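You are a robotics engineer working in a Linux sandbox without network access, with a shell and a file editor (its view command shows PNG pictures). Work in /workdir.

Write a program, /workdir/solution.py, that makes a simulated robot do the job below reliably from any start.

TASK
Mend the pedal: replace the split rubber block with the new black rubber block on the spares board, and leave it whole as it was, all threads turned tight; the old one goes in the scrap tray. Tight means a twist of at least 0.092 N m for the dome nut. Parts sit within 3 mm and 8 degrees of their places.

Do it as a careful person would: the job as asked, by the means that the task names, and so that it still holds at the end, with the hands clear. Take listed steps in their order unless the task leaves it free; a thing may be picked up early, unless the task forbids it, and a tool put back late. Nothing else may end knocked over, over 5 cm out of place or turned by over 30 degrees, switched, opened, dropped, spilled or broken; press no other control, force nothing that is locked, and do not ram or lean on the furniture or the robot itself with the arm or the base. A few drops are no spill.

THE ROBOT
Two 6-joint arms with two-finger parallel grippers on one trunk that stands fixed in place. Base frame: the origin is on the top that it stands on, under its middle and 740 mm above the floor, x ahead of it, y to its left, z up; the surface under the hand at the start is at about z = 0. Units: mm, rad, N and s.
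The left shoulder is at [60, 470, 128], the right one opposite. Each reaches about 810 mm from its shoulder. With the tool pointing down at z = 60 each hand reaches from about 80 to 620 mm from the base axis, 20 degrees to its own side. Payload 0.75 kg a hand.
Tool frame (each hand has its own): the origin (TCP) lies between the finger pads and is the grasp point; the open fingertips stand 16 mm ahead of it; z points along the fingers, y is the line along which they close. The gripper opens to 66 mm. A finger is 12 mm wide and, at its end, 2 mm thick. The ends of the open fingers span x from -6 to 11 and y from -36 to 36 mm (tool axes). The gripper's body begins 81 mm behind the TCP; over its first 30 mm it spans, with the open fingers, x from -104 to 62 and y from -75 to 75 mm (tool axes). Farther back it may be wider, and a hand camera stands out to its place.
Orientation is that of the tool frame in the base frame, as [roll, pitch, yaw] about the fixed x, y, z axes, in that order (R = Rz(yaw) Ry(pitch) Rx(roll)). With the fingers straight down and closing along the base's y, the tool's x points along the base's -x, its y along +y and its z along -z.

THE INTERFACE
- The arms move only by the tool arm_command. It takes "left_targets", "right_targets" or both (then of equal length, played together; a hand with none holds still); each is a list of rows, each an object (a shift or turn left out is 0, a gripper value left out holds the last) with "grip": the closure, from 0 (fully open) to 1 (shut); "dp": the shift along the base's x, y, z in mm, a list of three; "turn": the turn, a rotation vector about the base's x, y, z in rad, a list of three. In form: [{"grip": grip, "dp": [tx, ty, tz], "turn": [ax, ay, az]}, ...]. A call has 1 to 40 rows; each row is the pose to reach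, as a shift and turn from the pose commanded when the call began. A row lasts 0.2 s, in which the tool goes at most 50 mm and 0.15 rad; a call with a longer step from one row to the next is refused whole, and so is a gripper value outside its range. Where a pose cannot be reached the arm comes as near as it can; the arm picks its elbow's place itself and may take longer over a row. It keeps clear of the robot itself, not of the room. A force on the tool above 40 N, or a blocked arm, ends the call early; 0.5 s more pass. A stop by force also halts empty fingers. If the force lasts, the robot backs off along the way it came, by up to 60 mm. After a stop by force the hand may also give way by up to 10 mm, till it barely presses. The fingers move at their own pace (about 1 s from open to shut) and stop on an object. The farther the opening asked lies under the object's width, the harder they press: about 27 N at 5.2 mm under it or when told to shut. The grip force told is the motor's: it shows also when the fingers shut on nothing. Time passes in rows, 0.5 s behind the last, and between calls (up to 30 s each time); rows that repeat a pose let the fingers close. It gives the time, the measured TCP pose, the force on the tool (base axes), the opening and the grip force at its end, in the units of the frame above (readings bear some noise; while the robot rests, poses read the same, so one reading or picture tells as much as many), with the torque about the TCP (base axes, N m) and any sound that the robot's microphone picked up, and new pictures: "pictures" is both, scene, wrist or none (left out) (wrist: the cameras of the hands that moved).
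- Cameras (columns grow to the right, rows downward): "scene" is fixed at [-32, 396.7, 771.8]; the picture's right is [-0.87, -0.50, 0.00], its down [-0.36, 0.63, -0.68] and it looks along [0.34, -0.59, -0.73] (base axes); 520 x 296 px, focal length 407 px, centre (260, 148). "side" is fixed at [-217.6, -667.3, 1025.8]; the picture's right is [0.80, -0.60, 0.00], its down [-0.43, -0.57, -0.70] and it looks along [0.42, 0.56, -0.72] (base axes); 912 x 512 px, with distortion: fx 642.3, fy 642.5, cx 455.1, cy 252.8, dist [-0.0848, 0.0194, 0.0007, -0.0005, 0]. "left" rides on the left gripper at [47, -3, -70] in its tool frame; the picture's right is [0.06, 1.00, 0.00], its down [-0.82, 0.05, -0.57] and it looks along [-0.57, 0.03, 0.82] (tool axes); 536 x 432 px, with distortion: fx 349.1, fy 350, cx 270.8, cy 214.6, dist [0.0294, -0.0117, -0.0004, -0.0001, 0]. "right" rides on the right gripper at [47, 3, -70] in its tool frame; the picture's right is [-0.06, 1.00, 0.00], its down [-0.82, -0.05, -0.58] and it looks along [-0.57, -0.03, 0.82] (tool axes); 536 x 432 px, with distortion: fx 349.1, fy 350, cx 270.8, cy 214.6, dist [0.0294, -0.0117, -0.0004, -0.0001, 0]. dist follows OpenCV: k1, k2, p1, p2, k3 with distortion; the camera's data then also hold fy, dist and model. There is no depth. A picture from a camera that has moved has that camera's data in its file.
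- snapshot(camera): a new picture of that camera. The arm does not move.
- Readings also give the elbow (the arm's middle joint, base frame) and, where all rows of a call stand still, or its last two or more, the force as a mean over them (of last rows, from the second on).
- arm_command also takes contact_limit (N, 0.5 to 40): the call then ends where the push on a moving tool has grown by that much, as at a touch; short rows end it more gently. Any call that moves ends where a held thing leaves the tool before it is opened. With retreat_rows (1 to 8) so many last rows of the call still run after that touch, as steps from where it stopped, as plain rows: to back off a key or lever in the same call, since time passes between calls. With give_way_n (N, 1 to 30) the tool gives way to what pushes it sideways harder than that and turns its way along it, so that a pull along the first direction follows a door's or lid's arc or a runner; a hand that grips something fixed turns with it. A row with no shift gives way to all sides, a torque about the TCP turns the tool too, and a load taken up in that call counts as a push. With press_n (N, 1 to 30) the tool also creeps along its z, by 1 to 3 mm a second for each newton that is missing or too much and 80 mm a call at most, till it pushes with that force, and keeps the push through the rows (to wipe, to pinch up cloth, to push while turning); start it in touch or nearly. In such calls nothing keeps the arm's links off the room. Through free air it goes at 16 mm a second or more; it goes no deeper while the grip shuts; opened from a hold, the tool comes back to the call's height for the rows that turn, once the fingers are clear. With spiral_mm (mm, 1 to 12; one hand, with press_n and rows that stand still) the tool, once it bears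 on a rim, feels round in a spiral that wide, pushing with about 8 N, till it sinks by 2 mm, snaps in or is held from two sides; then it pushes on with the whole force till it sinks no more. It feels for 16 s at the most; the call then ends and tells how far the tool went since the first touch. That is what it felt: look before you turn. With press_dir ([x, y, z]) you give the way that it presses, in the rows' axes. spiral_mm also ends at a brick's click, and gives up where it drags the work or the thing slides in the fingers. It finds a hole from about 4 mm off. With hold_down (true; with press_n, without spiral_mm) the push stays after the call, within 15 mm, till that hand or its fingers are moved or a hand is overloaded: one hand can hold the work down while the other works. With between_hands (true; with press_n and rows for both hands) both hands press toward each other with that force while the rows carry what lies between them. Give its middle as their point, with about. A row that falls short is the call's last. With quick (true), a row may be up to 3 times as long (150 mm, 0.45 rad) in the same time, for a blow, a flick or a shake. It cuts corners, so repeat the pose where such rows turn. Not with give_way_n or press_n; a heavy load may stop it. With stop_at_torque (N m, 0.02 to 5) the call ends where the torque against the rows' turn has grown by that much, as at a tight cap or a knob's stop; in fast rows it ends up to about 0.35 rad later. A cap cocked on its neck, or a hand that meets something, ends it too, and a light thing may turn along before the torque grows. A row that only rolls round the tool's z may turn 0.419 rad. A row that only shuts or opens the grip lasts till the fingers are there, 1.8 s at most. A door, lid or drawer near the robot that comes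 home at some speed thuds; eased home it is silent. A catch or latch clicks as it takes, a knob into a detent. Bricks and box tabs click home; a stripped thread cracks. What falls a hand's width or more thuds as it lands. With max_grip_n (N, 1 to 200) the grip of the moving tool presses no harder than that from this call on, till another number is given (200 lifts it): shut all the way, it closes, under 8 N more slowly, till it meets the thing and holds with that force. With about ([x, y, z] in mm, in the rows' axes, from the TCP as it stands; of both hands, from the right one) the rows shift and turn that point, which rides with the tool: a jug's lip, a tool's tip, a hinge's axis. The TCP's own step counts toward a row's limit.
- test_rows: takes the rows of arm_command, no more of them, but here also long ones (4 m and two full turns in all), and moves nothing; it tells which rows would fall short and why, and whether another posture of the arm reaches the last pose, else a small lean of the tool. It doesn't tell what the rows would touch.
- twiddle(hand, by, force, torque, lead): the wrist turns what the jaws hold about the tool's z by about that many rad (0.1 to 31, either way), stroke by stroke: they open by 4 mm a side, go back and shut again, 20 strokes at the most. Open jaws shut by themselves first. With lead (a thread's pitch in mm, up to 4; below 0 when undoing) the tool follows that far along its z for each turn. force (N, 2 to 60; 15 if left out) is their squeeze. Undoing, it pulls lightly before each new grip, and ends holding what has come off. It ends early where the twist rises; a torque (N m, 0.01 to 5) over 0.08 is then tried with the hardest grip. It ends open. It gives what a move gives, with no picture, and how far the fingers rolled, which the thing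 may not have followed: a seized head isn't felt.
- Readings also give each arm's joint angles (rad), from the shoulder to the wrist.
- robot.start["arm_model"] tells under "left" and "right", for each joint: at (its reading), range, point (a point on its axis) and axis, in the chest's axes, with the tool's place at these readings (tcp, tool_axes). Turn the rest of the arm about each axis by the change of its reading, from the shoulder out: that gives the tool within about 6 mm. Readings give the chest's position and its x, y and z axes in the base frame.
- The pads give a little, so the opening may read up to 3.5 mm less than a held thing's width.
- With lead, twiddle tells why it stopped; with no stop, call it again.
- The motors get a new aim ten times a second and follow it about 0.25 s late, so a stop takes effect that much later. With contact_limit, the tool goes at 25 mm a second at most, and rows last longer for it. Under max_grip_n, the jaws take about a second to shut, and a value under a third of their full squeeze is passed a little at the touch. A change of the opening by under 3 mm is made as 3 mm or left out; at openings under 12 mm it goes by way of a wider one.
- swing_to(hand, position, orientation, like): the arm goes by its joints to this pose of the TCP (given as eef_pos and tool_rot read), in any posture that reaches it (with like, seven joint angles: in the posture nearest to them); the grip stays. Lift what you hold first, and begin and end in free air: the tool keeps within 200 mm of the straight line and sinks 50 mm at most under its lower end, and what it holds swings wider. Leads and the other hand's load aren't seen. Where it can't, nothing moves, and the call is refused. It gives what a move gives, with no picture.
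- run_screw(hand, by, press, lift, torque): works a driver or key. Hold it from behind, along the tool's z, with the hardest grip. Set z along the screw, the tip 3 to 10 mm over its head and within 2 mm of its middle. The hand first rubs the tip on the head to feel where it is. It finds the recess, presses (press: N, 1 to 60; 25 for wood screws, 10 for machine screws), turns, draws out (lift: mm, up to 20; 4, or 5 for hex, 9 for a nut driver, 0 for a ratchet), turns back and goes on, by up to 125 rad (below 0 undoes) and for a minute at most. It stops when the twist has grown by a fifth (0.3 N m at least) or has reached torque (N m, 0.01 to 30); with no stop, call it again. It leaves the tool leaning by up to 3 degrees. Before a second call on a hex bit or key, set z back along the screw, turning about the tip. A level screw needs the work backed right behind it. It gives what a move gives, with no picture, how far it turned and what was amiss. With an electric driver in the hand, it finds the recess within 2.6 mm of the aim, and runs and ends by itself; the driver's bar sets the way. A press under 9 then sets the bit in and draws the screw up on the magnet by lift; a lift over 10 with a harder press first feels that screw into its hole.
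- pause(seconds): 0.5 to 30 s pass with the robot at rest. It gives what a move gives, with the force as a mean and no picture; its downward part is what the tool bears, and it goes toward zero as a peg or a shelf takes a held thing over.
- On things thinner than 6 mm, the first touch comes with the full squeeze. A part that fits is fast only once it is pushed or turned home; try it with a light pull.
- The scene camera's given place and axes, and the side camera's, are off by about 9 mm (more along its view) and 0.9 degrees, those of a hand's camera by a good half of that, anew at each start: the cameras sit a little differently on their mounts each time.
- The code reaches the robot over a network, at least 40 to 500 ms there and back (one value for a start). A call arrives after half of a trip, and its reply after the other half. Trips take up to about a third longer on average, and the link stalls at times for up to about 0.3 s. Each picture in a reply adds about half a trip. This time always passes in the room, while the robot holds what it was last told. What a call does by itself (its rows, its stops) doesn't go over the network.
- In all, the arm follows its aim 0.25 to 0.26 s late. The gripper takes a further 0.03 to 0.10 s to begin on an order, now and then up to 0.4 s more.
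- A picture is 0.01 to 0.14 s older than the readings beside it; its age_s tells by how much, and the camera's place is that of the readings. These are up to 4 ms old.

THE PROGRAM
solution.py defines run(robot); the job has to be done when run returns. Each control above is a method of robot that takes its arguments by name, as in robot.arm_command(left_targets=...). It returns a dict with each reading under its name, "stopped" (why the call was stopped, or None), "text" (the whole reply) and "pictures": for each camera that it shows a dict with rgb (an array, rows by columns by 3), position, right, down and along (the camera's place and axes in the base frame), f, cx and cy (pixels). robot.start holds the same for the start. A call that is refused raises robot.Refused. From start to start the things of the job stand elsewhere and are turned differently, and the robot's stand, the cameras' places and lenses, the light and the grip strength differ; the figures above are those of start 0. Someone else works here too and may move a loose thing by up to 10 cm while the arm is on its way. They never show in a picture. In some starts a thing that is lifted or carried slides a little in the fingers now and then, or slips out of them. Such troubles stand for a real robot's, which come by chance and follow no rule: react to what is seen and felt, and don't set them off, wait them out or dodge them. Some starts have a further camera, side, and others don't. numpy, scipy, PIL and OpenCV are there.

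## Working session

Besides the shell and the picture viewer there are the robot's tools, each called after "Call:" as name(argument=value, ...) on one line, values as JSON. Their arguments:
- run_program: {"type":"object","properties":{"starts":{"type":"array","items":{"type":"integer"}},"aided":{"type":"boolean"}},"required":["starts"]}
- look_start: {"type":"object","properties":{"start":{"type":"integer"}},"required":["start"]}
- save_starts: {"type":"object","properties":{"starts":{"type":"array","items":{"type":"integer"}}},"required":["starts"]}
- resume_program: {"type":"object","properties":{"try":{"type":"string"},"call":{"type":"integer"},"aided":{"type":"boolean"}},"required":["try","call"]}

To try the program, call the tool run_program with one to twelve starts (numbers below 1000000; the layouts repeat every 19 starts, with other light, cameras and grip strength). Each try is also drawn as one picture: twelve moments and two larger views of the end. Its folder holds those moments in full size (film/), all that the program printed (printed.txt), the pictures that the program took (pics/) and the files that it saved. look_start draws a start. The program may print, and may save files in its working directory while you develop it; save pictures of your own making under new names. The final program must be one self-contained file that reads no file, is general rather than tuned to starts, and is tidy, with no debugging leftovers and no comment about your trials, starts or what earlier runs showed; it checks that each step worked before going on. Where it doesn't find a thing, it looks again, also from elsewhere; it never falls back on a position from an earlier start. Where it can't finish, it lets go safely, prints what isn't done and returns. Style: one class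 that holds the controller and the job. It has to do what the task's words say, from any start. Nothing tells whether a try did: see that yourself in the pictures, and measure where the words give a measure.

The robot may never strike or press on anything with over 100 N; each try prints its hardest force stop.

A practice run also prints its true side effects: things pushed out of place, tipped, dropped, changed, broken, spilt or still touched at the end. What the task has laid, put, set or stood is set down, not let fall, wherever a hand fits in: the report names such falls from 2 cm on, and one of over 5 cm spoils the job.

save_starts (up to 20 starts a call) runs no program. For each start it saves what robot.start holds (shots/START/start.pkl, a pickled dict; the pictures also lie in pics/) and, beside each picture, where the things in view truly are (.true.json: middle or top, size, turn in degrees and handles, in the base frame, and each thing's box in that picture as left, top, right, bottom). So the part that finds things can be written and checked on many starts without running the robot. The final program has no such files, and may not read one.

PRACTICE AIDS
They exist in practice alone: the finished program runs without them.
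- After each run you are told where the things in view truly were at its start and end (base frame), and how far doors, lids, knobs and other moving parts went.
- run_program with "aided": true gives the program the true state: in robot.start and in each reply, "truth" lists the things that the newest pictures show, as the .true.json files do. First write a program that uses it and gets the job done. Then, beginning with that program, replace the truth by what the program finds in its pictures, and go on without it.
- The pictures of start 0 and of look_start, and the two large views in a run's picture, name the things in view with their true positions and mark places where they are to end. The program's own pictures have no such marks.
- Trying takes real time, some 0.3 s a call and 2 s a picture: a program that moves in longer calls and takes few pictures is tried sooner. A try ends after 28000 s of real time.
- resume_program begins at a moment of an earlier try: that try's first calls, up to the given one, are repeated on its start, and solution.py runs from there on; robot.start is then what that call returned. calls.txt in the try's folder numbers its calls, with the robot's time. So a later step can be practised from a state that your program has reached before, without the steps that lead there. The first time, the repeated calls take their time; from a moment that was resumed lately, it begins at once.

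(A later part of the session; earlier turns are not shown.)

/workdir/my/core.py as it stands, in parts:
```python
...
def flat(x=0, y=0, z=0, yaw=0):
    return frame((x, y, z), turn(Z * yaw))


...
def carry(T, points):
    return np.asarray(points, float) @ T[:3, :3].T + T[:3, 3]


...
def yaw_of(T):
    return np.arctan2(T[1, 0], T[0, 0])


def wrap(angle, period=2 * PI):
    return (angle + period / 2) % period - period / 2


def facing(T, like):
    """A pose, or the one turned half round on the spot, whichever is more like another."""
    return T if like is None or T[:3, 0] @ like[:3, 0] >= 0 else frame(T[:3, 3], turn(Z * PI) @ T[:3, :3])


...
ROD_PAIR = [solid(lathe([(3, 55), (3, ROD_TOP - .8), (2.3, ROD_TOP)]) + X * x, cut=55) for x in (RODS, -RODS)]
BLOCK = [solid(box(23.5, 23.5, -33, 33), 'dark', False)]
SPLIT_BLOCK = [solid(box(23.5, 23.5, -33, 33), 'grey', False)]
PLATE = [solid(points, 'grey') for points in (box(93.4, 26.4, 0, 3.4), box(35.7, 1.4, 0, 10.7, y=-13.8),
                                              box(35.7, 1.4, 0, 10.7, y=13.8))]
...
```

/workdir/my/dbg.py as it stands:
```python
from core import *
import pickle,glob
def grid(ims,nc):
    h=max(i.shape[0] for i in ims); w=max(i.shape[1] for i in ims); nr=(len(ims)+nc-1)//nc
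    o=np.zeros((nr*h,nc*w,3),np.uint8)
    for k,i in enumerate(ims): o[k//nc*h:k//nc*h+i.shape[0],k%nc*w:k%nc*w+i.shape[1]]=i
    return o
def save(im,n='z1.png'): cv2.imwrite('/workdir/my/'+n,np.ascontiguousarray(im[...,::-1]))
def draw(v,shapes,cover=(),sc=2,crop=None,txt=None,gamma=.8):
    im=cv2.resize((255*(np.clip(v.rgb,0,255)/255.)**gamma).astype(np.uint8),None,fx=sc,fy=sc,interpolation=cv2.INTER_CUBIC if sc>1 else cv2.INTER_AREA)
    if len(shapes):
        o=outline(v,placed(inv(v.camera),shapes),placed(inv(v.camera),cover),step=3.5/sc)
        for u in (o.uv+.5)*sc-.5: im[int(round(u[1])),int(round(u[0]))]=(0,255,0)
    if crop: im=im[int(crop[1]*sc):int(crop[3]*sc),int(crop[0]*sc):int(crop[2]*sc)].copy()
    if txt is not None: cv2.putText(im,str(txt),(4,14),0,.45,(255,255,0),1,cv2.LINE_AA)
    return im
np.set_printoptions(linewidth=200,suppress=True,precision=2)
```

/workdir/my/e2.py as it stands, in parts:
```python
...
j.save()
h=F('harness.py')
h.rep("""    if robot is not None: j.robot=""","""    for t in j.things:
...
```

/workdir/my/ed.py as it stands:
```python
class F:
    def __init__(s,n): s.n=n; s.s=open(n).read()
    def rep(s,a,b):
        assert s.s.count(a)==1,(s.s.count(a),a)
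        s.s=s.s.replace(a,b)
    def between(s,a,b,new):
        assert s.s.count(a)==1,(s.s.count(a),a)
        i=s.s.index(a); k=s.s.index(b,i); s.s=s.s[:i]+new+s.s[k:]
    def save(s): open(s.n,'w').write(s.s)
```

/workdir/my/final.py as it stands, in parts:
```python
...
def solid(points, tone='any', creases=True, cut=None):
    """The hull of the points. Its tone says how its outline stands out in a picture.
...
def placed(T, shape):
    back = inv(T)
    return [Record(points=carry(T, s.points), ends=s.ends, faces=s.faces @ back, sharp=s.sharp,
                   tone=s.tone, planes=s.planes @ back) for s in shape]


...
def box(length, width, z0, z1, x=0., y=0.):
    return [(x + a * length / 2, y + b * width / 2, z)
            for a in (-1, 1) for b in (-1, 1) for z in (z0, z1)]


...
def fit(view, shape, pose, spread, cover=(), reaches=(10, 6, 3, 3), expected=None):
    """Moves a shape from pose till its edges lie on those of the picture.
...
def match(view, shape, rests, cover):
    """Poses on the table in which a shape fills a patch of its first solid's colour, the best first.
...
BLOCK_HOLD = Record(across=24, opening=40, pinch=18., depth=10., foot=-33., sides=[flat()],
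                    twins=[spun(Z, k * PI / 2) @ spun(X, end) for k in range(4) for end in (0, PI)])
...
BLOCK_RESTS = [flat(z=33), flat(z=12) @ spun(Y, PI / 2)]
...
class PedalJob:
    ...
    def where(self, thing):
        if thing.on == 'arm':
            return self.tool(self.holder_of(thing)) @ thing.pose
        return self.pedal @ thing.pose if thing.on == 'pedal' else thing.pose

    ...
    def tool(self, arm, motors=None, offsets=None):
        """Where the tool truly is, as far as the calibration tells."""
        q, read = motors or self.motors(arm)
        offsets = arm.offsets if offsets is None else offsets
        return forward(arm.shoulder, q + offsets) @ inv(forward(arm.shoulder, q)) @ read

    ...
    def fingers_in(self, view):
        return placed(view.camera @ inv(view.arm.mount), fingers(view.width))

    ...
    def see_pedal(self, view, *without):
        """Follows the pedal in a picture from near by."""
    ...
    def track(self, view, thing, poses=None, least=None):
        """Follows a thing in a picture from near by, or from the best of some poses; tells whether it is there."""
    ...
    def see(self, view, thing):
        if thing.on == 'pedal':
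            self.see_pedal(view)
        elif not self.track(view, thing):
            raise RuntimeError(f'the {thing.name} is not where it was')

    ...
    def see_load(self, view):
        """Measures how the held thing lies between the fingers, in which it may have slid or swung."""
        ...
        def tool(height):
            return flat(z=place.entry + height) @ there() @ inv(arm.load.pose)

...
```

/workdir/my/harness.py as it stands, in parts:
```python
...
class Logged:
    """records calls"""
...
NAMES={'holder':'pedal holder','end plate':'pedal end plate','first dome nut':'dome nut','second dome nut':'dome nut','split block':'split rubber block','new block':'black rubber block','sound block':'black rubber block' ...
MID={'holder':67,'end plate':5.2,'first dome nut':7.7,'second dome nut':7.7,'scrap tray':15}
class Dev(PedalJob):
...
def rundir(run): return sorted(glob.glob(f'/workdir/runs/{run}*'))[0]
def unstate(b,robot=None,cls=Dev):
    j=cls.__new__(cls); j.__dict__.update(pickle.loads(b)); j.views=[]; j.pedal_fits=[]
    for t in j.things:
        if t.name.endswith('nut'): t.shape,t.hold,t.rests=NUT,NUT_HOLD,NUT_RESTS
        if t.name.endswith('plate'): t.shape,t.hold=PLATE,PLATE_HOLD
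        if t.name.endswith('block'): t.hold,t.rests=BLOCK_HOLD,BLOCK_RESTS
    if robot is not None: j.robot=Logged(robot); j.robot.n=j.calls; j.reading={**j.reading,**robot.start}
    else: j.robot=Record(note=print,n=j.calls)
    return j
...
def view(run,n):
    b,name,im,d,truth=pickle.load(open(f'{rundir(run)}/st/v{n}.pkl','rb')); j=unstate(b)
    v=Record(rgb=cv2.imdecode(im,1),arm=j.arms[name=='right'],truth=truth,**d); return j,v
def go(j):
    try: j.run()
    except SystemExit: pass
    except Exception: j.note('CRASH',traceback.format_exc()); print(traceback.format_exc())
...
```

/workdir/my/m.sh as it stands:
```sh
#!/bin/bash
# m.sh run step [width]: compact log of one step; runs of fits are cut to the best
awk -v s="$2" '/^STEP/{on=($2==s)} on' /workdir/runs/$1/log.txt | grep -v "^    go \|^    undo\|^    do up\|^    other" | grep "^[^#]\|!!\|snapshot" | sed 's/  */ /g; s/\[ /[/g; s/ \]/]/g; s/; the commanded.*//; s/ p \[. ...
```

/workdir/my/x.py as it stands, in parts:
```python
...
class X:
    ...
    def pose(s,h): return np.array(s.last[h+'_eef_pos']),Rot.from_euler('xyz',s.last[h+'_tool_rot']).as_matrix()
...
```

View /workdir/my/z1.png

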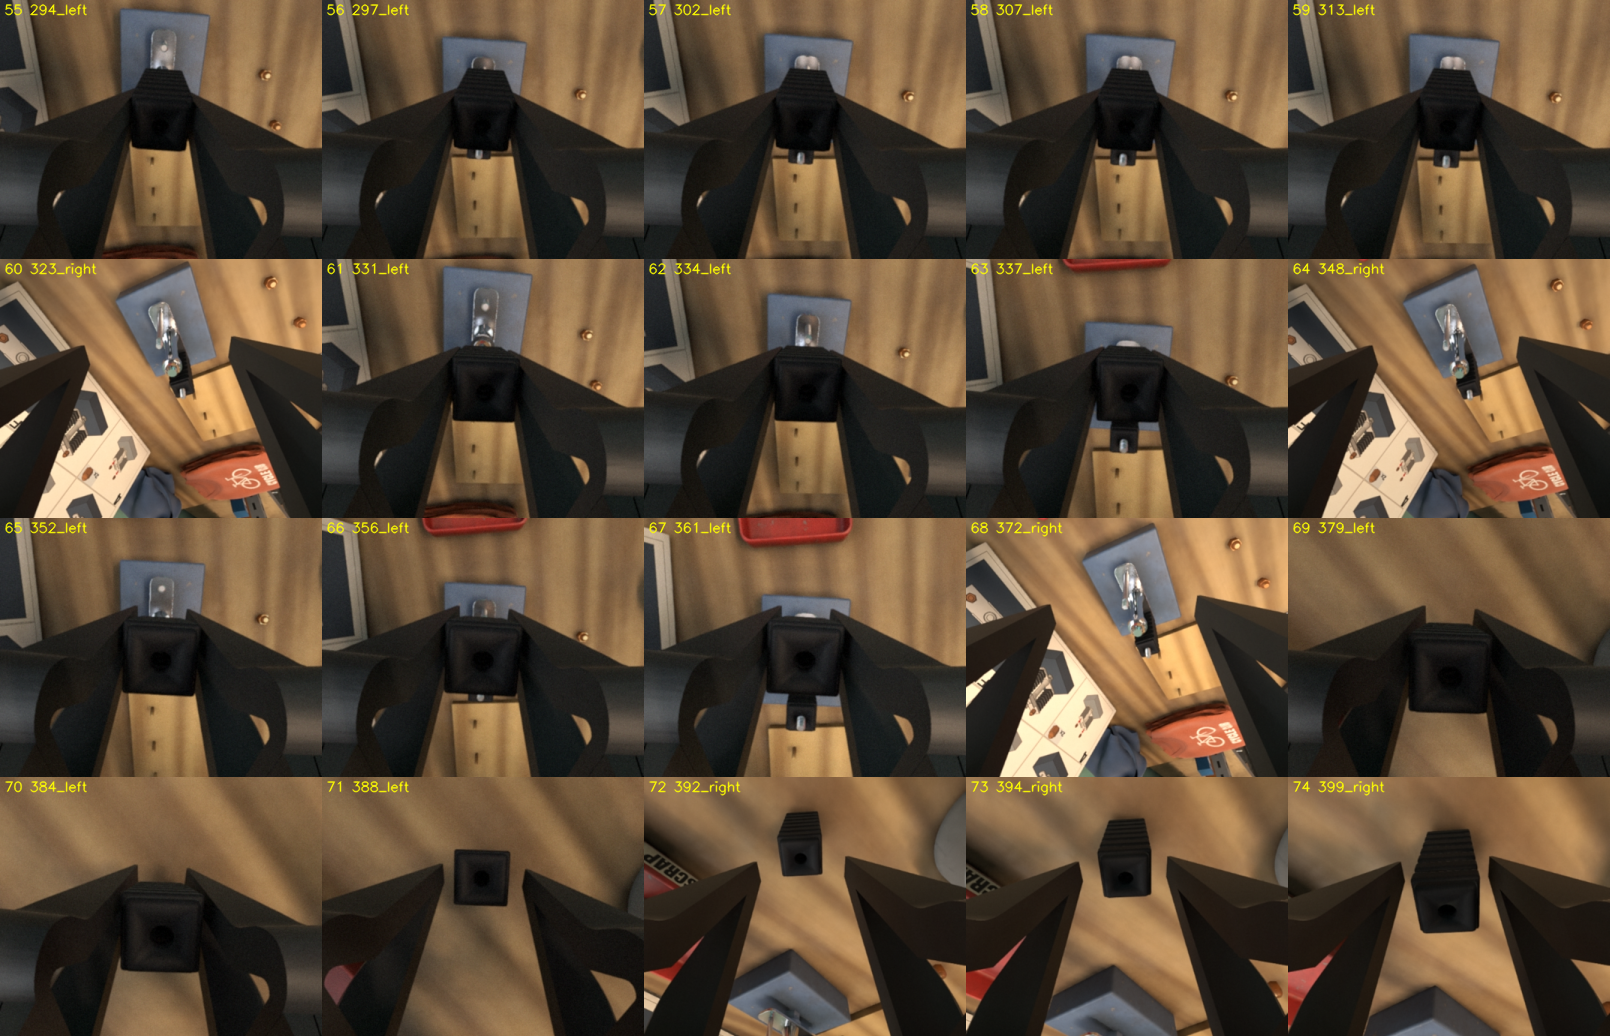

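```bash
cd /workdir/my; cat t26.py t27.py; python t26.py 03 | tail -30; cat > dev_stub.py <<'E'
import sys; sys.path.insert(0,'/workdir/my')
from harness import *
def run(robot):
    go(Dev(Logged(robot)))
E
cat > ../solution.py <<'E'
import sys; sys.path.insert(0,'/workdir/my')
from harness import *
def run(robot):
    j=Dev(Logged(robot)); j.stop=8; go(j)
E
```

```text
import glob,re,sys,numpy as np
for f in sorted(glob.glob(f'/workdir/runs/{sys.argv[1]}*/log.txt')):
    L=open(f).read().split('\n'); step=None; out=[]
    for i,l in enumerate(L):
        if l.startswith('STEP'): step=int(l.split()[1])
        if l.startswith('    truth'): tr=l
        if l.startswith('    hover'): hv=l
        if l.startswith(('    lower','    felt')) and step>=7:
            v=np.array(re.search(r'\[(.*?)\]',l)[1].split(),float); F=re.findall(r'\[(.*?)\]',l)
            out.append(f"{step}{l[4]}:{v[0]:.1f},{v[1]:.1f},{v[2]:.1f}"+(f"|{float(F[1].split(',')[2]):.0f}N" if len(F)>1 else ''))
    print(f.split('/')[-2][4:],' '.join(out))
from harness import *
import sys,re
from multiprocessing import Pool
def one(run):
    out=[]; L=open(rundir(run)+'/log.txt').read().split('\n'); n=None; last=None
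    for l in L:
        if 'snapshot' in l: n=int(l.split()[0][1:])
        if l.startswith('STEP'): step=int(l.split()[1])
        if l.startswith('    hover'): last=n
        if l.startswith('    lower') and last and step>=7:
            j,v=view(run,last); last=None; t=v.arm.load; rec=[]; j.note=lambda *a:rec.append(a)
            if norm(j.where(t)[:2,3]-j.pedal[:2,3])>60: continue
            j.see_load(v); j.see_pedal(v)
            P=[u for u in v.truth if u['name']=='pedal holder']
            c=[u for u in v.truth if u['name']==NAMES[t.name]]
            if not P or not c: continue
            p=carry(j.where(t),Z*MID.get(t.name,0)); u=min(c,key=lambda u:norm(p-u['centre']))
            TP=facing(flat(*P[0]['centre'][:2],0,np.radians(P[0]['yaw'])),j.pedal)
            e=carry(inv(TP),u['centre'])-carry(inv(j.pedal),p)
            e=j.pedal[:3,:3]@e; x=j.tool(v.arm)[:3,0]*(1,1,0); x/=norm(x)
            out.append((t.name[-5:],run[:3]+run[9:],v.arm.name[0],np.array([e@x,e@np.cross(Z,x),e[2]]).round(1),rec[0][1],rec[1][1],rec[1][2],round(float(wrap(np.arctan2(x[1],x[0])-yaw_of(j.pedal))),1)))
    return out
if __name__=='__main__':
  R=sum(Pool(2).map(one,[d.split('/')[-1] for a in sys.argv[1:] for d in sorted(glob.glob(f'/workdir/runs/{a}*'))]),[])
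  for k in ('block','plate','e nut'):
    r=[x for x in R if x[0]==k]
    if k!='e nut':
        for x in r: print(*x)
    E=np.array([x[3] for x in r]); print(k,len(r),'mean',E.mean(0).round(1),'sd',E.std(0).round(1),'max',np.abs(E).max(0))
start2 
start12 7l:-0.2,-0.4,2.6|3N 7l:0.1,-0.1,9.2|7N 7l:0.1,1.0,0.6|15N 8l:-0.6,-0.8,1.7|0N 8l:0.5,0.2,4.0|5N 9l:2.0,-1.0,8.3|5N 9f:-1.0,-1.1,4.4 10l:-1.1,-0.1,4.0|3N
start16 7l:0.6,-0.9,1.1|8N 7l:0.0,-0.3,0.2|4N 7l:0.0,-0.4,1.2|6N 8l:0.1,0.1,-2.3|1N 8l:0.3,-0.0,2.5|14N 9l:0.8,-0.9,4.7|17N 10l:-1.7,-0.9,3.9|14N
start17 7l:0.1,-0.1,-2.9|3N 7l:0.5,-0.3,13.8|14N 7l:0.4,0.3,-2.3|16N 8l:0.2,-0.1,0.2|0N 8l:0.1,-0.1,3.3|3N 9l:0.9,-1.0,7.4|15N 9f:0.9,0.9,3.9 10l:1.0,0.7,9.5|7N 10f:2.9,-0.8,5.8 10l:1.7,0.7,10.4|10N 10f:2.6,-0.6,6.8 10l:0.7,1.2,8.7|8N 10f:2.4,-0.6,5.1
start19 7l:0.8,0.4,2.1|7N 7l:-0.5,1.5,-2.6|2N 7l:-0.7,1.3,1.6|2N 8l:0.6,-0.8,5.8|6N 8f:-1.6,1.8,-7.7 8l:-0.9,0.7,2.5|2N 9l:0.2,0.2,3.3|13N 10l:0.7,0.9,6.2|3N 10f:0.3,-0.6,2.4
start2 7l:-0.0,1.8,4.5|12N 7l:2.4,0.1,16.4|18N 7l:1.2,-0.4,0.3|17N 8l:0.1,1.9,-0.1|1N 8l:0.6,0.8,2.2|12N 9l:0.3,0.8,7.2|5N 9f:-0.7,1.4,3.6 10l:-0.7,-0.5,3.3|12N
start20 7l:0.2,-0.7,-2.6|2N 7l:0.4,-0.2,-1.9|-1N 7l:0.1,-0.1,4.2|3N 8l:0.1,-0.5,-0.9|1N 8l:0.4,-0.2,2.7|15N 9l:-0.4,-0.3,2.9|15N 10l:-0.1,1.3,8.1|4N 10f:0.3,-0.2,4.4
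start27 7l:0.3,0.8,0.3|-2N 7l:0.9,0.9,6.7|7N 7l:0.6,1.2,-1.4|11N 8l:0.9,0.6,5.5|5N 8f:0.5,0.6,-6.5 8l:0.1,0.6,2.7|2N 9l:1.0,0.1,5.5|8N 9f:1.8,0.3,5.8 9l:0.9,-0.2,4.9|14N 9f:0.7,-0.1,5.0 10l:-0.1,1.1,6.8|6N 10f:0.5,-0.3,3.3
start36 7l:0.4,-0.8,0.7|3N 7l:0.2,1.2,3.7|2N 7l:0.8,-0.0,2.7|2N 8l:0.1,-0.3,-3.6|1N 8l:0.8,0.1,3.7|4N 9l:0.4,1.2,4.0|15N 10l:-0.2,0.8,2.9|3N
start44 7l:0.4,0.4,2.2|3N 7l:0.0,-1.1,4.4|2N 7l:-0.1,-0.9,-0.3|8N 8l:-0.2,0.9,6.2|7N 8f:-0.0,-0.7,-6.7 8l:-0.2,-0.5,2.2|3N 9l:1.1,-3.1,5.6|13N 9f:0.7,-1.3,1.8 10l:0.4,0.3,4.4|13N
start8 7l:-1.8,-1.4,1.2|-2N 7l:-1.5,-12.1,50.3|30N 7l:1.3,0.6,-0.8|1N 7l:0.5,0.4,2.2|1N 7l:-0.6,-0.7,6.1|2N 7l:-0.2,-0.8,-3.0|2N 8l:0.1,-0.7,-4.9|0N 8l:-0.3,-0.7,3.3|2N 9l:1.6,0.5,4.8|12N 10l:1.2,-0.0,2.1|8N
start21 7l:-0.1,-0.5,1.2|2N 7l:0.5,2.1,3.2|2N 7l:0.8,-0.1,1.5|2N 7l:0.9,0.1,0.0|3N 8l:1.5,1.5,2.8|1N 8l:0.3,0.4,2.4|4N 9l:-0.5,-0.2,3.1|9N 10l:-0.3,-0.7,3.6|1N 10l:-0.3,0.1,3.4|7N 10l:0.3,-1.6,5.4|2N 10l:0.3,0.4,3.2|13N
start22 7l:-0.6,1.8,-0.1|2N 7l:-0.1,0.8,2.5|2N 7l:-0.4,0.6,4.0|3N 8l:1.4,0.1,6.0|-3N 8f:0.5,0.9,-8.5 8l:0.5,0.5,0.3|8N 9l:-0.8,-0.1,2.9|5N 10l:-0.6,0.4,3.5|2N
start24 7l:-0.9,0.7,1.5|2N 7l:-0.0,0.7,6.8|4N 7l:-0.1,0.7,-0.3|6N 8l:1.3,-0.7,5.6|3N 8f:2.0,-0.7,5.1 8l:3.8,-3.2,12.5|22N 8l:1.6,-0.2,5.2|4N 8f:-1.4,0.6,-7.7 8l:-0.8,0.7,1.9|1N 9l:-0.1,0.1,4.9|3N 9f:-0.1,0.2,2.2 10l:-0.4,-3.3,3.4|9N 10l:-0.1,2.7,3.2|2N 10l:-0.3,2.8,5.1|3N 10l:0.5,0.4,6.5|2N 10f:1.1,-0.2,3.5
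start25 7l:0.0,-0.7,1.1|2N 7l:0.1,-0.3,3.2|1N 7l:0.3,0.3,2.1|2N 8l:-0.1,-0.9,-2.6|2N 8l:0.4,0.4,1.2|3N 9l:2.3,-1.9,6.7|13N 9f:0.2,-0.7,3.4 10l:2.2,1.8,8.0|16N 10f:11.2,-3.2,-1.3 10l:-0.1,2.0,9.8|12N 10f:-1.4,-0.1,6.2
start26 7l:-0.5,-0.1,2.1|2N 7l:0.5,0.0,0.8|2N 7l:0.8,0.6,1.3|3N 8l:0.4,-0.6,0.5|1N 8l:0.3,-0.3,2.6|15N
start8 7l:0.3,0.1,6.4|2N 7l:-0.4,-0.3,-0.5|1N 7l:-0.3,-0.2,0.1|2N 8l:-0.7,-2.8,5.9|7N 8f:-0.1,-1.5,-7.5 8l:0.0,0.5,2.6|1N
```

Call:
run_program(starts=[109,128], aided=true)

```text
start 109: the program ran to its end; ended at 561 s after 297 calls; force stops 0; side effects: none; picture: runs/034_start109/film.png
truly, at the start (base frame, mm): pedal holder middle [277.0, 15.0, 67.0], turned -101.0 degrees; black rubber block middle [283.0, 48.0, 88.0], turned -101.0 degrees; black rubber block middle [300.0, 136.0, 45.0], turned -29.0 degrees; pedal end plate middle [277.0, 15.0, 126.0], turned -101.0 degrees; dome nut middle [283.0, 48.0, 132.0], turned -101.0 degrees; dome nut middle [270.0, -19.0, 132.0], turned -101.0 degrees; split rubber block middle [270.0, -19.0, 88.0], turned -101.0 degrees; scrap tray top [261.0, -185.0, 4.0], turned -94.0 degrees; scrap tray middle [261.0, -185.0, 15.0], turned -94.0 degrees; spares board middle [282.0, 213.0, 16.0], turned -97.0 degrees; pedal leaflet middle [549.0, 46.0, 133.0], turned -101.0 degrees; folded blue shorts middle [361.0, -460.0, 24.0], turned -89.0 degrees; folded blue shorts middle [367.0, -454.0, 8.0], turned -91.0 degrees; folded orange t-shirt middle [359.0, 457.0, 31.0], turned -89.0 degrees
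truly, at the end (base frame, mm): pedal holder middle [277.0, 14.0, 67.0], turned -101.0 degrees; black rubber block middle [283.0, 48.0, 88.0], turned -101.0 degrees; black rubber block middle [271.0, -19.0, 88.0], turned -11.0 degrees; pedal end plate middle [100.0, 241.0, 6.0], turned -90.0 degrees; dome nut middle [139.0, 116.0, 8.0], turned -151.0 degrees; dome nut middle [141.0, 41.0, 8.0], turned -45.0 degrees; split rubber block middle [259.0, -185.0, 37.0], turned 131.0 degrees; scrap tray top [261.0, -185.0, 4.0], turned -94.0 degrees; scrap tray middle [261.0, -185.0, 15.0], turned -94.0 degrees; spares board middle [282.0, 213.0, 16.0], turned -97.0 degrees; pedal leaflet middle [549.0, 46.0, 133.0], turned -101.0 degrees; folded blue shorts middle [361.0, -460.0, 24.0], turned -89.0 degrees; folded blue shorts middle [367.0, -454.0, 8.0], turned -91.0 degrees; orange t-shirt middle [634.0, -355.0, 35.0], its own corners (two of the hem, then the upper outer ends) [[553.0, -350.0, 2.0], [629.0, -332.0, 1.0], [650.0, -453.0, 1.0], [573.0, -282.0, 3.0]], the middle of its top edge [726.0, -407.0, 2.0], 17% lying open

start 128: the program ran to its end; ended at 592 s after 272 calls; force stops 0; side effects: none; picture: runs/034_start128/film.png
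truly, at the start (base frame, mm): pedal holder middle [277.0, 14.0, 67.0], turned -101.0 degrees; black rubber block middle [283.0, 48.0, 88.0], turned -101.0 degrees; black rubber block middle [300.0, 136.0, 45.0], turned -29.0 degrees; pedal end plate middle [277.0, 14.0, 126.0], turned -101.0 degrees; dome nut middle [283.0, 48.0, 132.0], turned -101.0 degrees; dome nut middle [270.0, -19.0, 132.0], turned -101.0 degrees; split rubber block middle [270.0, -19.0, 88.0], turned -101.0 degrees; scrap tray top [261.0, -185.0, 4.0], turned -94.0 degrees; scrap tray middle [261.0, -185.0, 15.0], turned -94.0 degrees; spares board middle [282.0, 213.0, 16.0], turned -97.0 degrees; pedal leaflet middle [549.0, 46.0, 133.0], turned -101.0 degrees; folded orange t-shirt middle [360.0, 457.0, 31.0], turned -89.0 degrees
truly, at the end (base frame, mm): pedal holder middle [277.0, 14.0, 67.0], turned -101.0 degrees; black rubber block middle [283.0, 48.0, 88.0], turned -101.0 degrees; black rubber block middle [270.0, -18.0, 88.0], turned -11.0 degrees; pedal end plate middle [137.0, 238.0, 6.0], turned -90.0 degrees; dome nut middle [140.0, 117.0, 8.0], turned -152.0 degrees; dome nut middle [141.0, 41.0, 8.0], turned -45.0 degrees; split rubber block middle [259.0, -187.0, 37.0], turned -139.0 degrees; scrap tray top [261.0, -185.0, 4.0], turned -94.0 degrees; scrap tray middle [261.0, -185.0, 15.0], turned -94.0 degrees; spares board middle [282.0, 213.0, 16.0], turned -97.0 degrees; pedal leaflet middle [549.0, 46.0, 133.0], turned -101.0 degrees; folded blue shorts middle [361.0, -460.0, 24.0], turned -89.0 degrees; folded blue shorts middle [367.0, -454.0, 8.0], turned -91.0 degrees; orange t-shirt middle [634.0, -355.0, 35.0], its own corners (two of the hem, then the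 upper outer ends) [[553.0, -350.0, 2.0], [629.0, -332.0, 1.0], [650.0, -453.0, 1.0], [573.0, -282.0, 3.0]], the middle of its top edge [726.0, -407.0, 2.0], 17% lying open
```

```bash
cd /workdir/my; ./m.sh 034_start109 7 150; ./m.sh 034_start128 7 150 | tail -22; python t27.py 031 032 034 | grep -v plate
```

```text
STEP 7 put_on ['new block'] after call 250 t 503.1
 grasp new block left [0. 0.2 0.] [1.23 0. 24.08]
#255:'left'} fit new block 0.84 68 0.93 [-1.17 1.46 -2.02 0.4 -0.23 0.19] 1.0
#258:'left'} fit new block 0.87 85 0.96 [0.41 -0.4 -0.52 0.26 -0.18 0.05] 1.0
#263:'left'} fit new block 0.84 106 0.97 [-0.17 0.37 -0.75 0.2 -0.01 -0.09] 1.0
#269:'left'} truth new block arm [274.0, 6.0, 187.0] yaw -11.0 tilt 2 err [-0.9 -1.2 3.]
 pedal 0.67 130 [0.21 1.24 2.56 -0.87 0.09 -0.14]
#274:'left'} truth new block arm [270.0, -18.0, 191.0] yaw -11.0 tilt 2 err [-0. -0.9 3.2]
 load 0.57 105 [-1.37 0.11 1.1 -0.43 0.53 0.05]
 hover [-0.01 2.13 13.16 -0.15 0.8 -0.14]
#280:'left'} truth new block arm [268.0, -19.0, 180.0] yaw -11.0 tilt 1 err [-1.4 -2.4 6.4]
 load 0.58 105 [-0.05 -0.04 0.04 -0.27 0.05 0.04]
 hover [-0.81 1.39 0.3 0.3 0.5 -0.03]
#285:'left'} truth new block arm [271.0, -20.0, 178.0] yaw -11.0 tilt 1 err [-0.9 -2.4 4.7]
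 load 0.59 105 [-0.01 0. 0.01 -0.13 -0.01 0.05]
 hover [1.63 0.59 0.03 -0.13 0.29 0.12]
#291:'left'} truth new block arm [270.0, -20.0, 177.0] yaw -11.0 tilt 1 err [-0.8 -2.1 4.6]
 load 0.6 105 [0.02 0.01 -0. 0.01 0.01 0.04]
 hover [0.18 0.14 -0.85 0.16 -0.4 -0.42]
 lower [-0.87 -0.7 6.95 -0.65 -0.33 -0.19] [3.5, -4.4, 4.7]
 lower [0.56 0.61 -0.55 -0.3 0.16 0.47] [0.7, -1.1, 1.7]
 lower [0.89 1.07 -1.19 0.36 -0.06 -0.04] [-0.9, 0.9, 0.6]
#297:'left'} pedal 0.53 339 [-0.05 -0.09 -1.15 -0.21 -0.04 -0.05]
 fit new block 0.77 79 0.91 [0.63 0.26 -2.22 1.06 -0.13 0.14] 1.0
STEP 7 put_on ['new block'] after call 236 t 530.5
 grasp new block left [0. 0.2 0.] [1.23 0. 24.08]
#241:'left'} fit new block 0.89 73 0.94 [0.26 -1.46 -0.68 0.23 -0.17 3.19] 1.0
#244:'left'} fit new block 0.9 92 0.97 [0.07 0.22 -1.13 0.34 -0.18 -0.12] 1.0
#249:'left'} fit new block 0.85 123 0.98 [0.31 0.2 -0.24 0.09 -0.01 0.17] 1.0
#256:'left'} truth new block arm [276.0, 4.0, 192.0] yaw -11.0 tilt 2 err [0.2 -1. 3.5]
 pedal 0.73 123 [0.37 1.23 1.11 -0.46 0.2 -0.06]
#261:'left'} truth new block arm [271.0, -20.0, 190.0] yaw -11.0 tilt 2 err [0.5 -0.8 3.3]
 load 0.45 123 [0.28 -0.22 -0.64 0.4 -0.31 -0.45]
 hover [0.18 -1.07 14.93 0.45 -0.26 0.52]
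#266:'left'} truth new block arm [270.0, -21.0, 176.0] yaw -11.0 tilt 3 err [-0.4 -1.9 2.3]
 load 0.5 123 [0.05 -0.12 -0.03 0.38 -0.04 0.02]
 hover [-0.11 -0.66 1.22 -0.3 -0.41 0.12]
 lower [-0.69 -1.96 9.98 -1.23 -0.63 -0.54] [2.0, -4.6, 8.0]
#268 arm l r2 {'press_n': 4, 'spiral_mm': 3, 'press_dir': [0, 0, -1]} t 586.5 Tz -0.02 w 22.6 g 23.6 q6 2.423 !! the left tool went since the first to
 felt [-0.1 -1.05 -67. -1.28 -0.6 -1.1]
 lower [-0.21 -0.88 -0.14 -0.21 0.07 -0.03] [-3.3, 5.0, 7.7]
#272:'left'} pedal 0.55 406 [-0.15 -0.92 -1.72 0.08 -0.06 -0.08]
 fit new block 0.84 98 0.9 [0.05 0.85 -1.02 0.14 -0.2 -0.18] 1.0
block 03112 r [ 0.7 -0.5  2.1] 0.61 0.68 155 -3.1
block 03116 l [ 0.8 -0.1  3.7] 0.64 0.77 120 3.1
block 03117 l [0.2 0.2 4.4] 0.61 0.77 139 0.0
block 03119 l [2.4 0.5 2.7] 0.52 0.68 121 -0.0
block 0312 r [0.5 1.1 1.1] 0.65 0.71 203 -3.1
block 03120 l [ 0.9 -0.4  2.5] 0.56 0.8 103 3.1
block 03127 l [3.  0.2 4.1] 0.62 0.64 156 0.0
block 03136 l [ 0.2 -0.9  3.7] 0.52 0.74 148 -0.0
block 03144 l [ 0.1 -0.3  3.2] 0.55 0.71 120 -3.1
block 0318 l [3.6 0.2 5.2] 0.56 0.55 155 -0.0
block 0318 r [ 0.4 -0.6  6.4] 0.56 0.59 135 -3.1
block 03221 r [ 1.3 -0.2  3. ] 0.63 0.72 93 -0.0
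block 03222 r [ 5.7 -0.7  1.6] 0.6 0.72 162 -0.0
block 03224 l [2.5 0.5 5.4] 0.6 0.64 122 -0.0
block 03225 l [ 0.5 -0.5  3.3] 0.59 0.78 116 3.1
block 03226 l [-0.2  0.3  3.2] 0.55 0.74 122 3.1
block 0328 l [1.4 0.5 2.1] 0.51 0.67 119 0.0
block 034109 l [ 1.6 -0.4  4.9] 0.6 0.59 162 -0.0
block 034128 l [ 1.1 -0.6  1.3] 0.5 0.7 121 -0.0
block 19 mean [ 1.4 -0.1  3.4] sd [1.4 0.5 1.4] max [5.7 1.1 6.4]
e nut 33 mean [-0.5 -0.2 -1. ] sd [1.1 0.6 1.4] max [3.  1.6 3.3]
```

```bash
cd /workdir/my; cat > t31.py <<'E'
from harness import *
import sys
ims=[]
for a in sys.argv[1:]:
    run,ns=a.split(':')
    for n in map(int,ns.split(',')):
        j,v=view(run,n); j.note=lambda *a:None
        if v.arm.load: j.see_load(v)
        else: j.see(v,j.new)
        sh=placed(j.where(j.new),j.new.shape)
        ims.append(draw(v,sh,j.fingers_in(v),sc=3,txt=n,crop=(180,60,360,290),gamma=.45))
save(grid(ims,3))
E
python t31.py 034_start109:263,269,291 034_start128:249,256,266
```

```text
(no output)
```

View /workdir/my/z1.png

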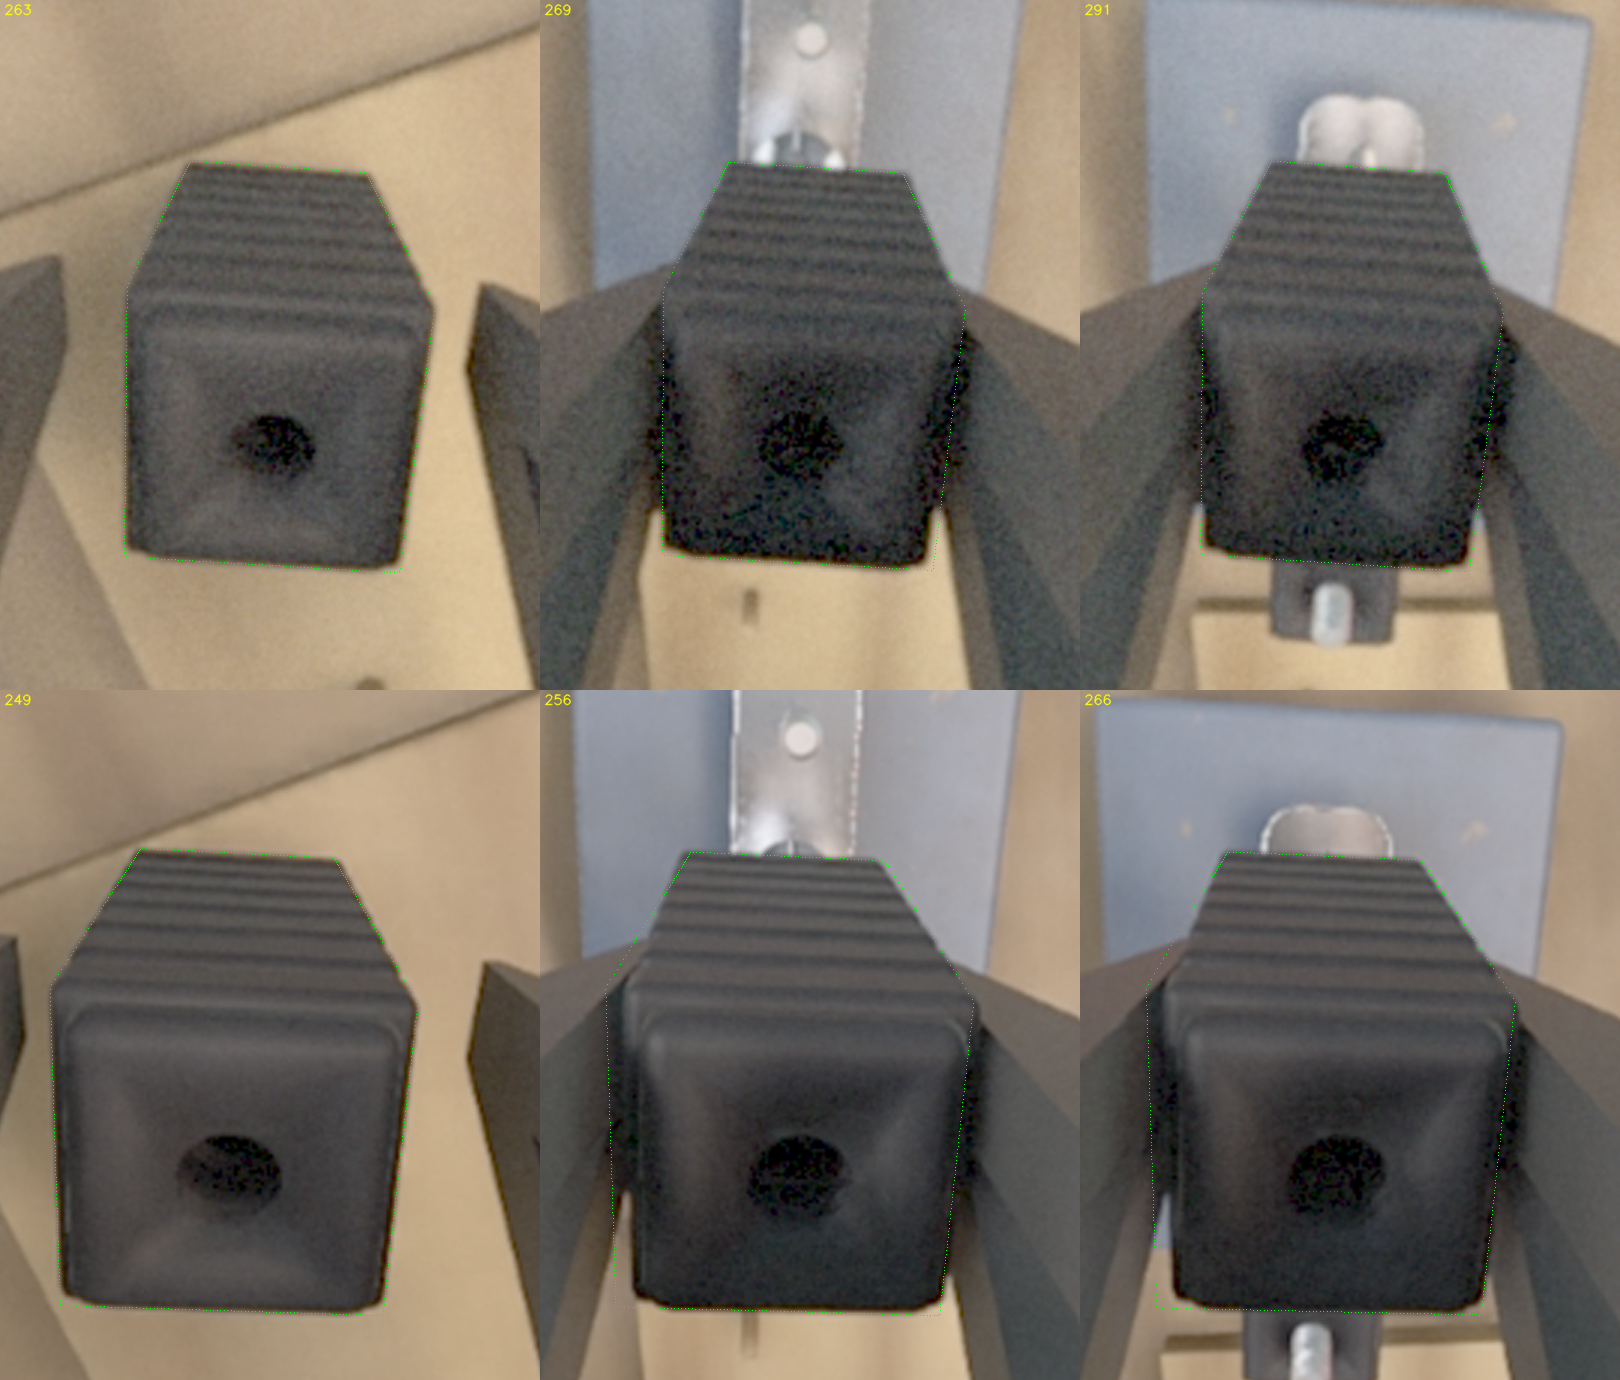

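```bash
cd /workdir/my; cat > t32.py <<'E'
from harness import *
import sys,re
from multiprocessing import Pool
V=[]
for d in sorted(glob.glob('/workdir/runs/03[124]*')):
    run=d.split('/')[-1]; n=None
    for l in open(d+'/log.txt'):
        if 'snapshot' in l: n=int(l.split()[0][1:])
        if l.startswith('STEP'): step=int(l.split()[1])
        if step==7 if 'step' in dir() else False:
            m=re.match(r'    fit new block (\S+) (\d+)',l)
            if m and float(m[1])>.75 and int(m[2])>80: V.append((run,n))
V=sorted(set(V)); print(len(V))
data=[]
for run,n in V:
    j,v=view(run,n); j.note=lambda *a:None
    if j.new.on!='table': continue
    j.track(v,j.new); data.append((j,v))
print(len(data),[u for u in v.truth if 'black' in u['name']][0])
def one(p):
    w,h,c=p; S=[];E=[]
    sh=[solid(box(w,w,-h,h)+box(w-c,w-c,-33,33),'dark',False)] if h<33 else [solid(box(w,w,-h,h),'dark',False)]
    for j,v in data:
        f=fit(v,sh,j.new.pose,(8,8,8,.1,.1,.1),j.fingers_in(v),(6,3,3,3)); S.append(f.score)
        u=min([u for u in v.truth if 'black' in u['name']],key=lambda u:norm(u['centre']-f.pose[:3,3]))
        x=j.tool(v.arm)[:3,0]*(1,1,0); x/=norm(x); e=u['centre']-f.pose[:3,3]
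        tilt=f.pose[:3,2]*np.sign(f.pose[2,2])
        if abs(f.pose[2,2])>.9: E.append([e@x,e[2],57*tilt@x])
    return p,np.mean(S).round(3),np.mean(E,0).round(2),np.std(E,0).round(2)
for r in Pool(2).map(one,[(23.5,33,0)]+[(w,h,c) for w in (23.5,24) for h in (32,31,30,29) for c in (1.5,3,6)]): print(*r)
E
timeout 550 python t32.py
```

```text
49
32 {'name': 'black rubber block', 'centre': [283.0, 48.0, 88.0], 'size': [24.0, 24.0, 66.0], 'yaw': -101.0, 'tilt': 0, 'foot_top_z': [55.0, 121.0]}
(23.5, 33, 0) 0.89 [-0.35  1.96  0.66] [2.11 0.98 0.69]
(23.5, 32, 1.5) 0.899 [-0.42  1.    0.49] [2.12 0.98 0.54]
(23.5, 32, 3) 0.899 [-0.42  1.    0.49] [2.12 0.98 0.54]
(23.5, 32, 6) 0.899 [-0.42  1.    0.49] [2.12 0.98 0.54]
(23.5, 31, 1.5) 0.896 [-0.55  0.15  0.5 ] [2.14 0.99 0.51]
(23.5, 31, 3) 0.904 [-0.48  0.05  0.32] [2.13 0.98 0.39]
(23.5, 31, 6) 0.904 [-0.48  0.05  0.32] [2.13 0.98 0.39]
(23.5, 30, 1.5) 0.853 [-0.78 -0.79  0.7 ] [2.18 1.01 0.65]
(23.5, 30, 3) 0.9 [-0.58 -0.82  0.26] [2.15 0.99 0.31]
(23.5, 30, 6) 0.905 [-0.54 -0.91  0.13] [2.14 0.97 0.26]
(23.5, 29, 1.5) 0.818 [-1.16 -1.72  0.57] [2.19 1.12 1.6 ]
(23.5, 29, 3) 0.864 [-0.77 -1.72  0.38] [2.18 1.01 0.37]
(23.5, 29, 6) 0.899 [-0.6  -1.86 -0.07] [2.15 0.97 0.25]
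(24, 32, 1.5) 0.903 [-0.03  2.77  0.38] [2.09 0.93 0.44]
(24, 32, 3) 0.903 [-0.03  2.77  0.38] [2.09 0.93 0.44]
(24, 32, 6) 0.903 [-0.03  2.77  0.38] [2.09 0.93 0.44]
(24, 31, 1.5) 0.895 [-0.16  1.92  0.38] [2.09 0.93 0.4 ]
(24, 31, 3) 0.905 [-0.09  1.81  0.2 ] [2.09 0.93 0.3 ]
(24, 31, 6) 0.905 [-0.09  1.81  0.2 ] [2.09 0.93 0.3 ]
(24, 30, 1.5) 0.848 [-0.39  0.97  0.59] [2.1  0.94 0.54]
(24, 30, 3) 0.897 [-0.19  0.95  0.14] [2.09 0.93 0.22]
(24, 30, 6) 0.902 [-0.15  0.86  0.  ] [2.09 0.93 0.24]
(24, 29, 1.5) 0.812 [-0.78  0.03  0.47] [2.1  1.01 1.47]
(24, 29, 3) 0.857 [-0.39  0.04  0.25] [2.1  0.94 0.27]
(24, 29, 6) 0.893 [-0.21 -0.1  -0.21] [2.09 0.93 0.32]
```

```bash
cd /workdir/my; cat > /tmp/e.py <<'E'
from ed import F
f=F('core.py')
f.rep("""BLOCK = [solid(box(23.5, 23.5, -33, 33), 'dark', False)]
SPLIT_BLOCK = [solid(box(23.5, 23.5, -33, 33), 'grey', False)]
""","""BLOCK, SPLIT_BLOCK = ([solid(box(24, 24, -29.5, 29.5) + box(20, 20, -33, 33), tone, False)] for tone in ('dark', 'grey'))
""")
f.save()
f=F('harness.py')
f.rep("        if t.name.endswith('block'): t.hold,t.rests=BLOCK_HOLD,BLOCK_RESTS\n","        if t.name.endswith('block'): t.hold,t.rests,t.shape=BLOCK_HOLD,BLOCK_RESTS,SPLIT_BLOCK if t.shape[0].tone=='grey' else BLOCK\n")
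f.save()
E
PYTHONPATH=. python /tmp/e.py
cat > t33.py <<'E'
from harness import *
import sys,re
from multiprocessing import Pool
def one(run):
    out=[]; L=open(rundir(run)+'/log.txt').read().split('\n'); n=None; views=[]; step=0
    for l in L:
        if 'snapshot' in l: n=int(l.split()[0][1:]); views.append(n) if step==7 else 0
        if l.startswith('STEP'): step=int(l.split()[1])
        if l.startswith('    lower') and step==7 and views:
            S=[view(run,n) for n in views]; views=[]
            S=[(j,v) for j,v in S if v.arm.load and norm(j.where(j.new)[:2,3]-j.pedal[:2,3])<60]
            if not S: continue
            j0,v0=S[0]; j,v=S[-1]; rec=[]; j0.note=j.note=lambda *a:rec.append(a)
            j0.see_load(v0); j0.see_pedal(v0); j.pedal=j0.pedal
            t=j.new; j.see_load(v); j.see_load(v)
            P=[u for u in v.truth if u['name']=='pedal holder']
            c=[u for u in v.truth if u['name']==NAMES[t.name]]
            if not P or not c: continue
            p=carry(j.where(t),Z*MID.get(t.name,0)); u=min(c,key=lambda u:norm(p-u['centre']))
            TP=facing(flat(*P[0]['centre'][:2],0,np.radians(P[0]['yaw'])),j.pedal)
            e=carry(inv(TP),u['centre'])-carry(inv(j.pedal),p)
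            e=j.pedal[:3,:3]@e; x=j.tool(v.arm)[:3,0]*(1,1,0); x/=norm(x)
            tilt=57*(inv(j.pedal)@j.where(t))[2,:2]
            out.append((run[:3]+run[9:],v.arm.name[0],np.array([e@x,e@np.cross(Z,x),e[2]]).round(1),'ped',rec[1][1],rec[1][2],'load',rec[-1][1],round(float(wrap(np.arctan2(x[1],x[0])-yaw_of(j.pedal))),1),'tilt',u['tilt'],round(norm(tilt),1),'aside',round(norm(j0.where(t:=j0.new)[:2,3]-p[:2])),'lean',round(57*np.arccos(-j.tool(v.arm)[2,2]))))
    return out
if __name__=='__main__':
  R=sum(Pool(2).map(one,[d.split('/')[-1] for a in sys.argv[1:] for d in sorted(glob.glob(f'/workdir/runs/{a}*'))]),[])
  for x in R: print(*x)
  E=np.array([x[2] for x in R]); print(len(R),'mean',E.mean(0).round(1),'sd',E.std(0).round(1),'max',np.abs(E).max(0))
E
python t33.py 031 032 034
```

```text
03112 r [ 0.7 -0.4  0.8] ped 0.69 154 load 0.54 -3.1 tilt 2 1.7 aside 2 lean 12
03116 l [2.4 0.2 4.1] ped 0.75 104 load 0.78 3.1 tilt 1 2.2 aside 1 lean 1
03117 l [0.5 0.2 2.9] ped 0.83 124 load 0.66 0.0 tilt 1 0.4 aside 4 lean 22
03119 l [1.9 0.6 3.2] ped 0.77 84 load 0.59 -0.0 tilt 0 1.5 aside 3 lean 11
0312 r [ 1.7  1.2 -0.1] ped 0.8 181 load 0.64 -3.1 tilt 2 0.6 aside 0 lean 35
03120 l [ 2.  -0.8  2.6] ped 0.79 90 load 0.64 3.1 tilt 1 2.2 aside 1 lean 2
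03127 l [2.4 0.2 3.9] ped 0.73 124 load 0.68 -0.0 tilt 1 1.8 aside 1 lean 11
03136 l [-0.3 -1.   2.2] ped 0.78 132 load 0.66 -0.0 tilt 1 0.5 aside 4 lean 20
03144 l [ 0.9 -0.2  2.4] ped 0.73 97 load 0.62 -3.1 tilt 2 2.5 aside 3 lean 1
0318 l [ 1.6 -0.2  2.5] ped 0.7 132 load 0.65 -0.0 tilt 2 3.3 aside 6 lean 10
0318 r [ 1.2 -0.7  6.2] ped 0.59 135 load 0.63 -3.1 tilt 0 1.7 aside 3 lean 11
03221 r [ 1.3 -0.4  3.3] ped 0.7 100 load 0.7 -0.0 tilt 1 2.9 aside 26 lean 1
03222 r [ 2.3 -0.3  3.1] ped 0.73 128 load 0.75 -0.0 tilt 2 3.7 aside 28 lean 2
03224 l [1.3 0.8 5.2] ped 0.69 121 load 0.61 -0.0 tilt 0 1.2 aside 25 lean 11
03225 l [ 0.8 -0.2  3.6] ped 0.78 104 load 0.68 3.1 tilt 1 2.4 aside 3 lean 1
03226 l [1.  0.2 3.9] ped 0.71 109 load 0.64 -3.1 tilt 1 3.3 aside 24 lean 1
0328 l [1.9 1.1 4.6] ped 0.72 122 load 0.59 0.0 tilt 2 3.1 aside 24 lean 12
034109 l [ 0.9 -0.7  5. ] ped 0.67 130 load 0.61 -0.0 tilt 1 1.5 aside 26 lean 11
034128 l [1.6 0.2 3.1] ped 0.39 122 load 0.55 -0.0 tilt 3 2.6 aside 24 lean 12
19 mean [ 1.4 -0.   3.3] sd [0.7 0.6 1.4] max [2.4 1.2 6.2]
```

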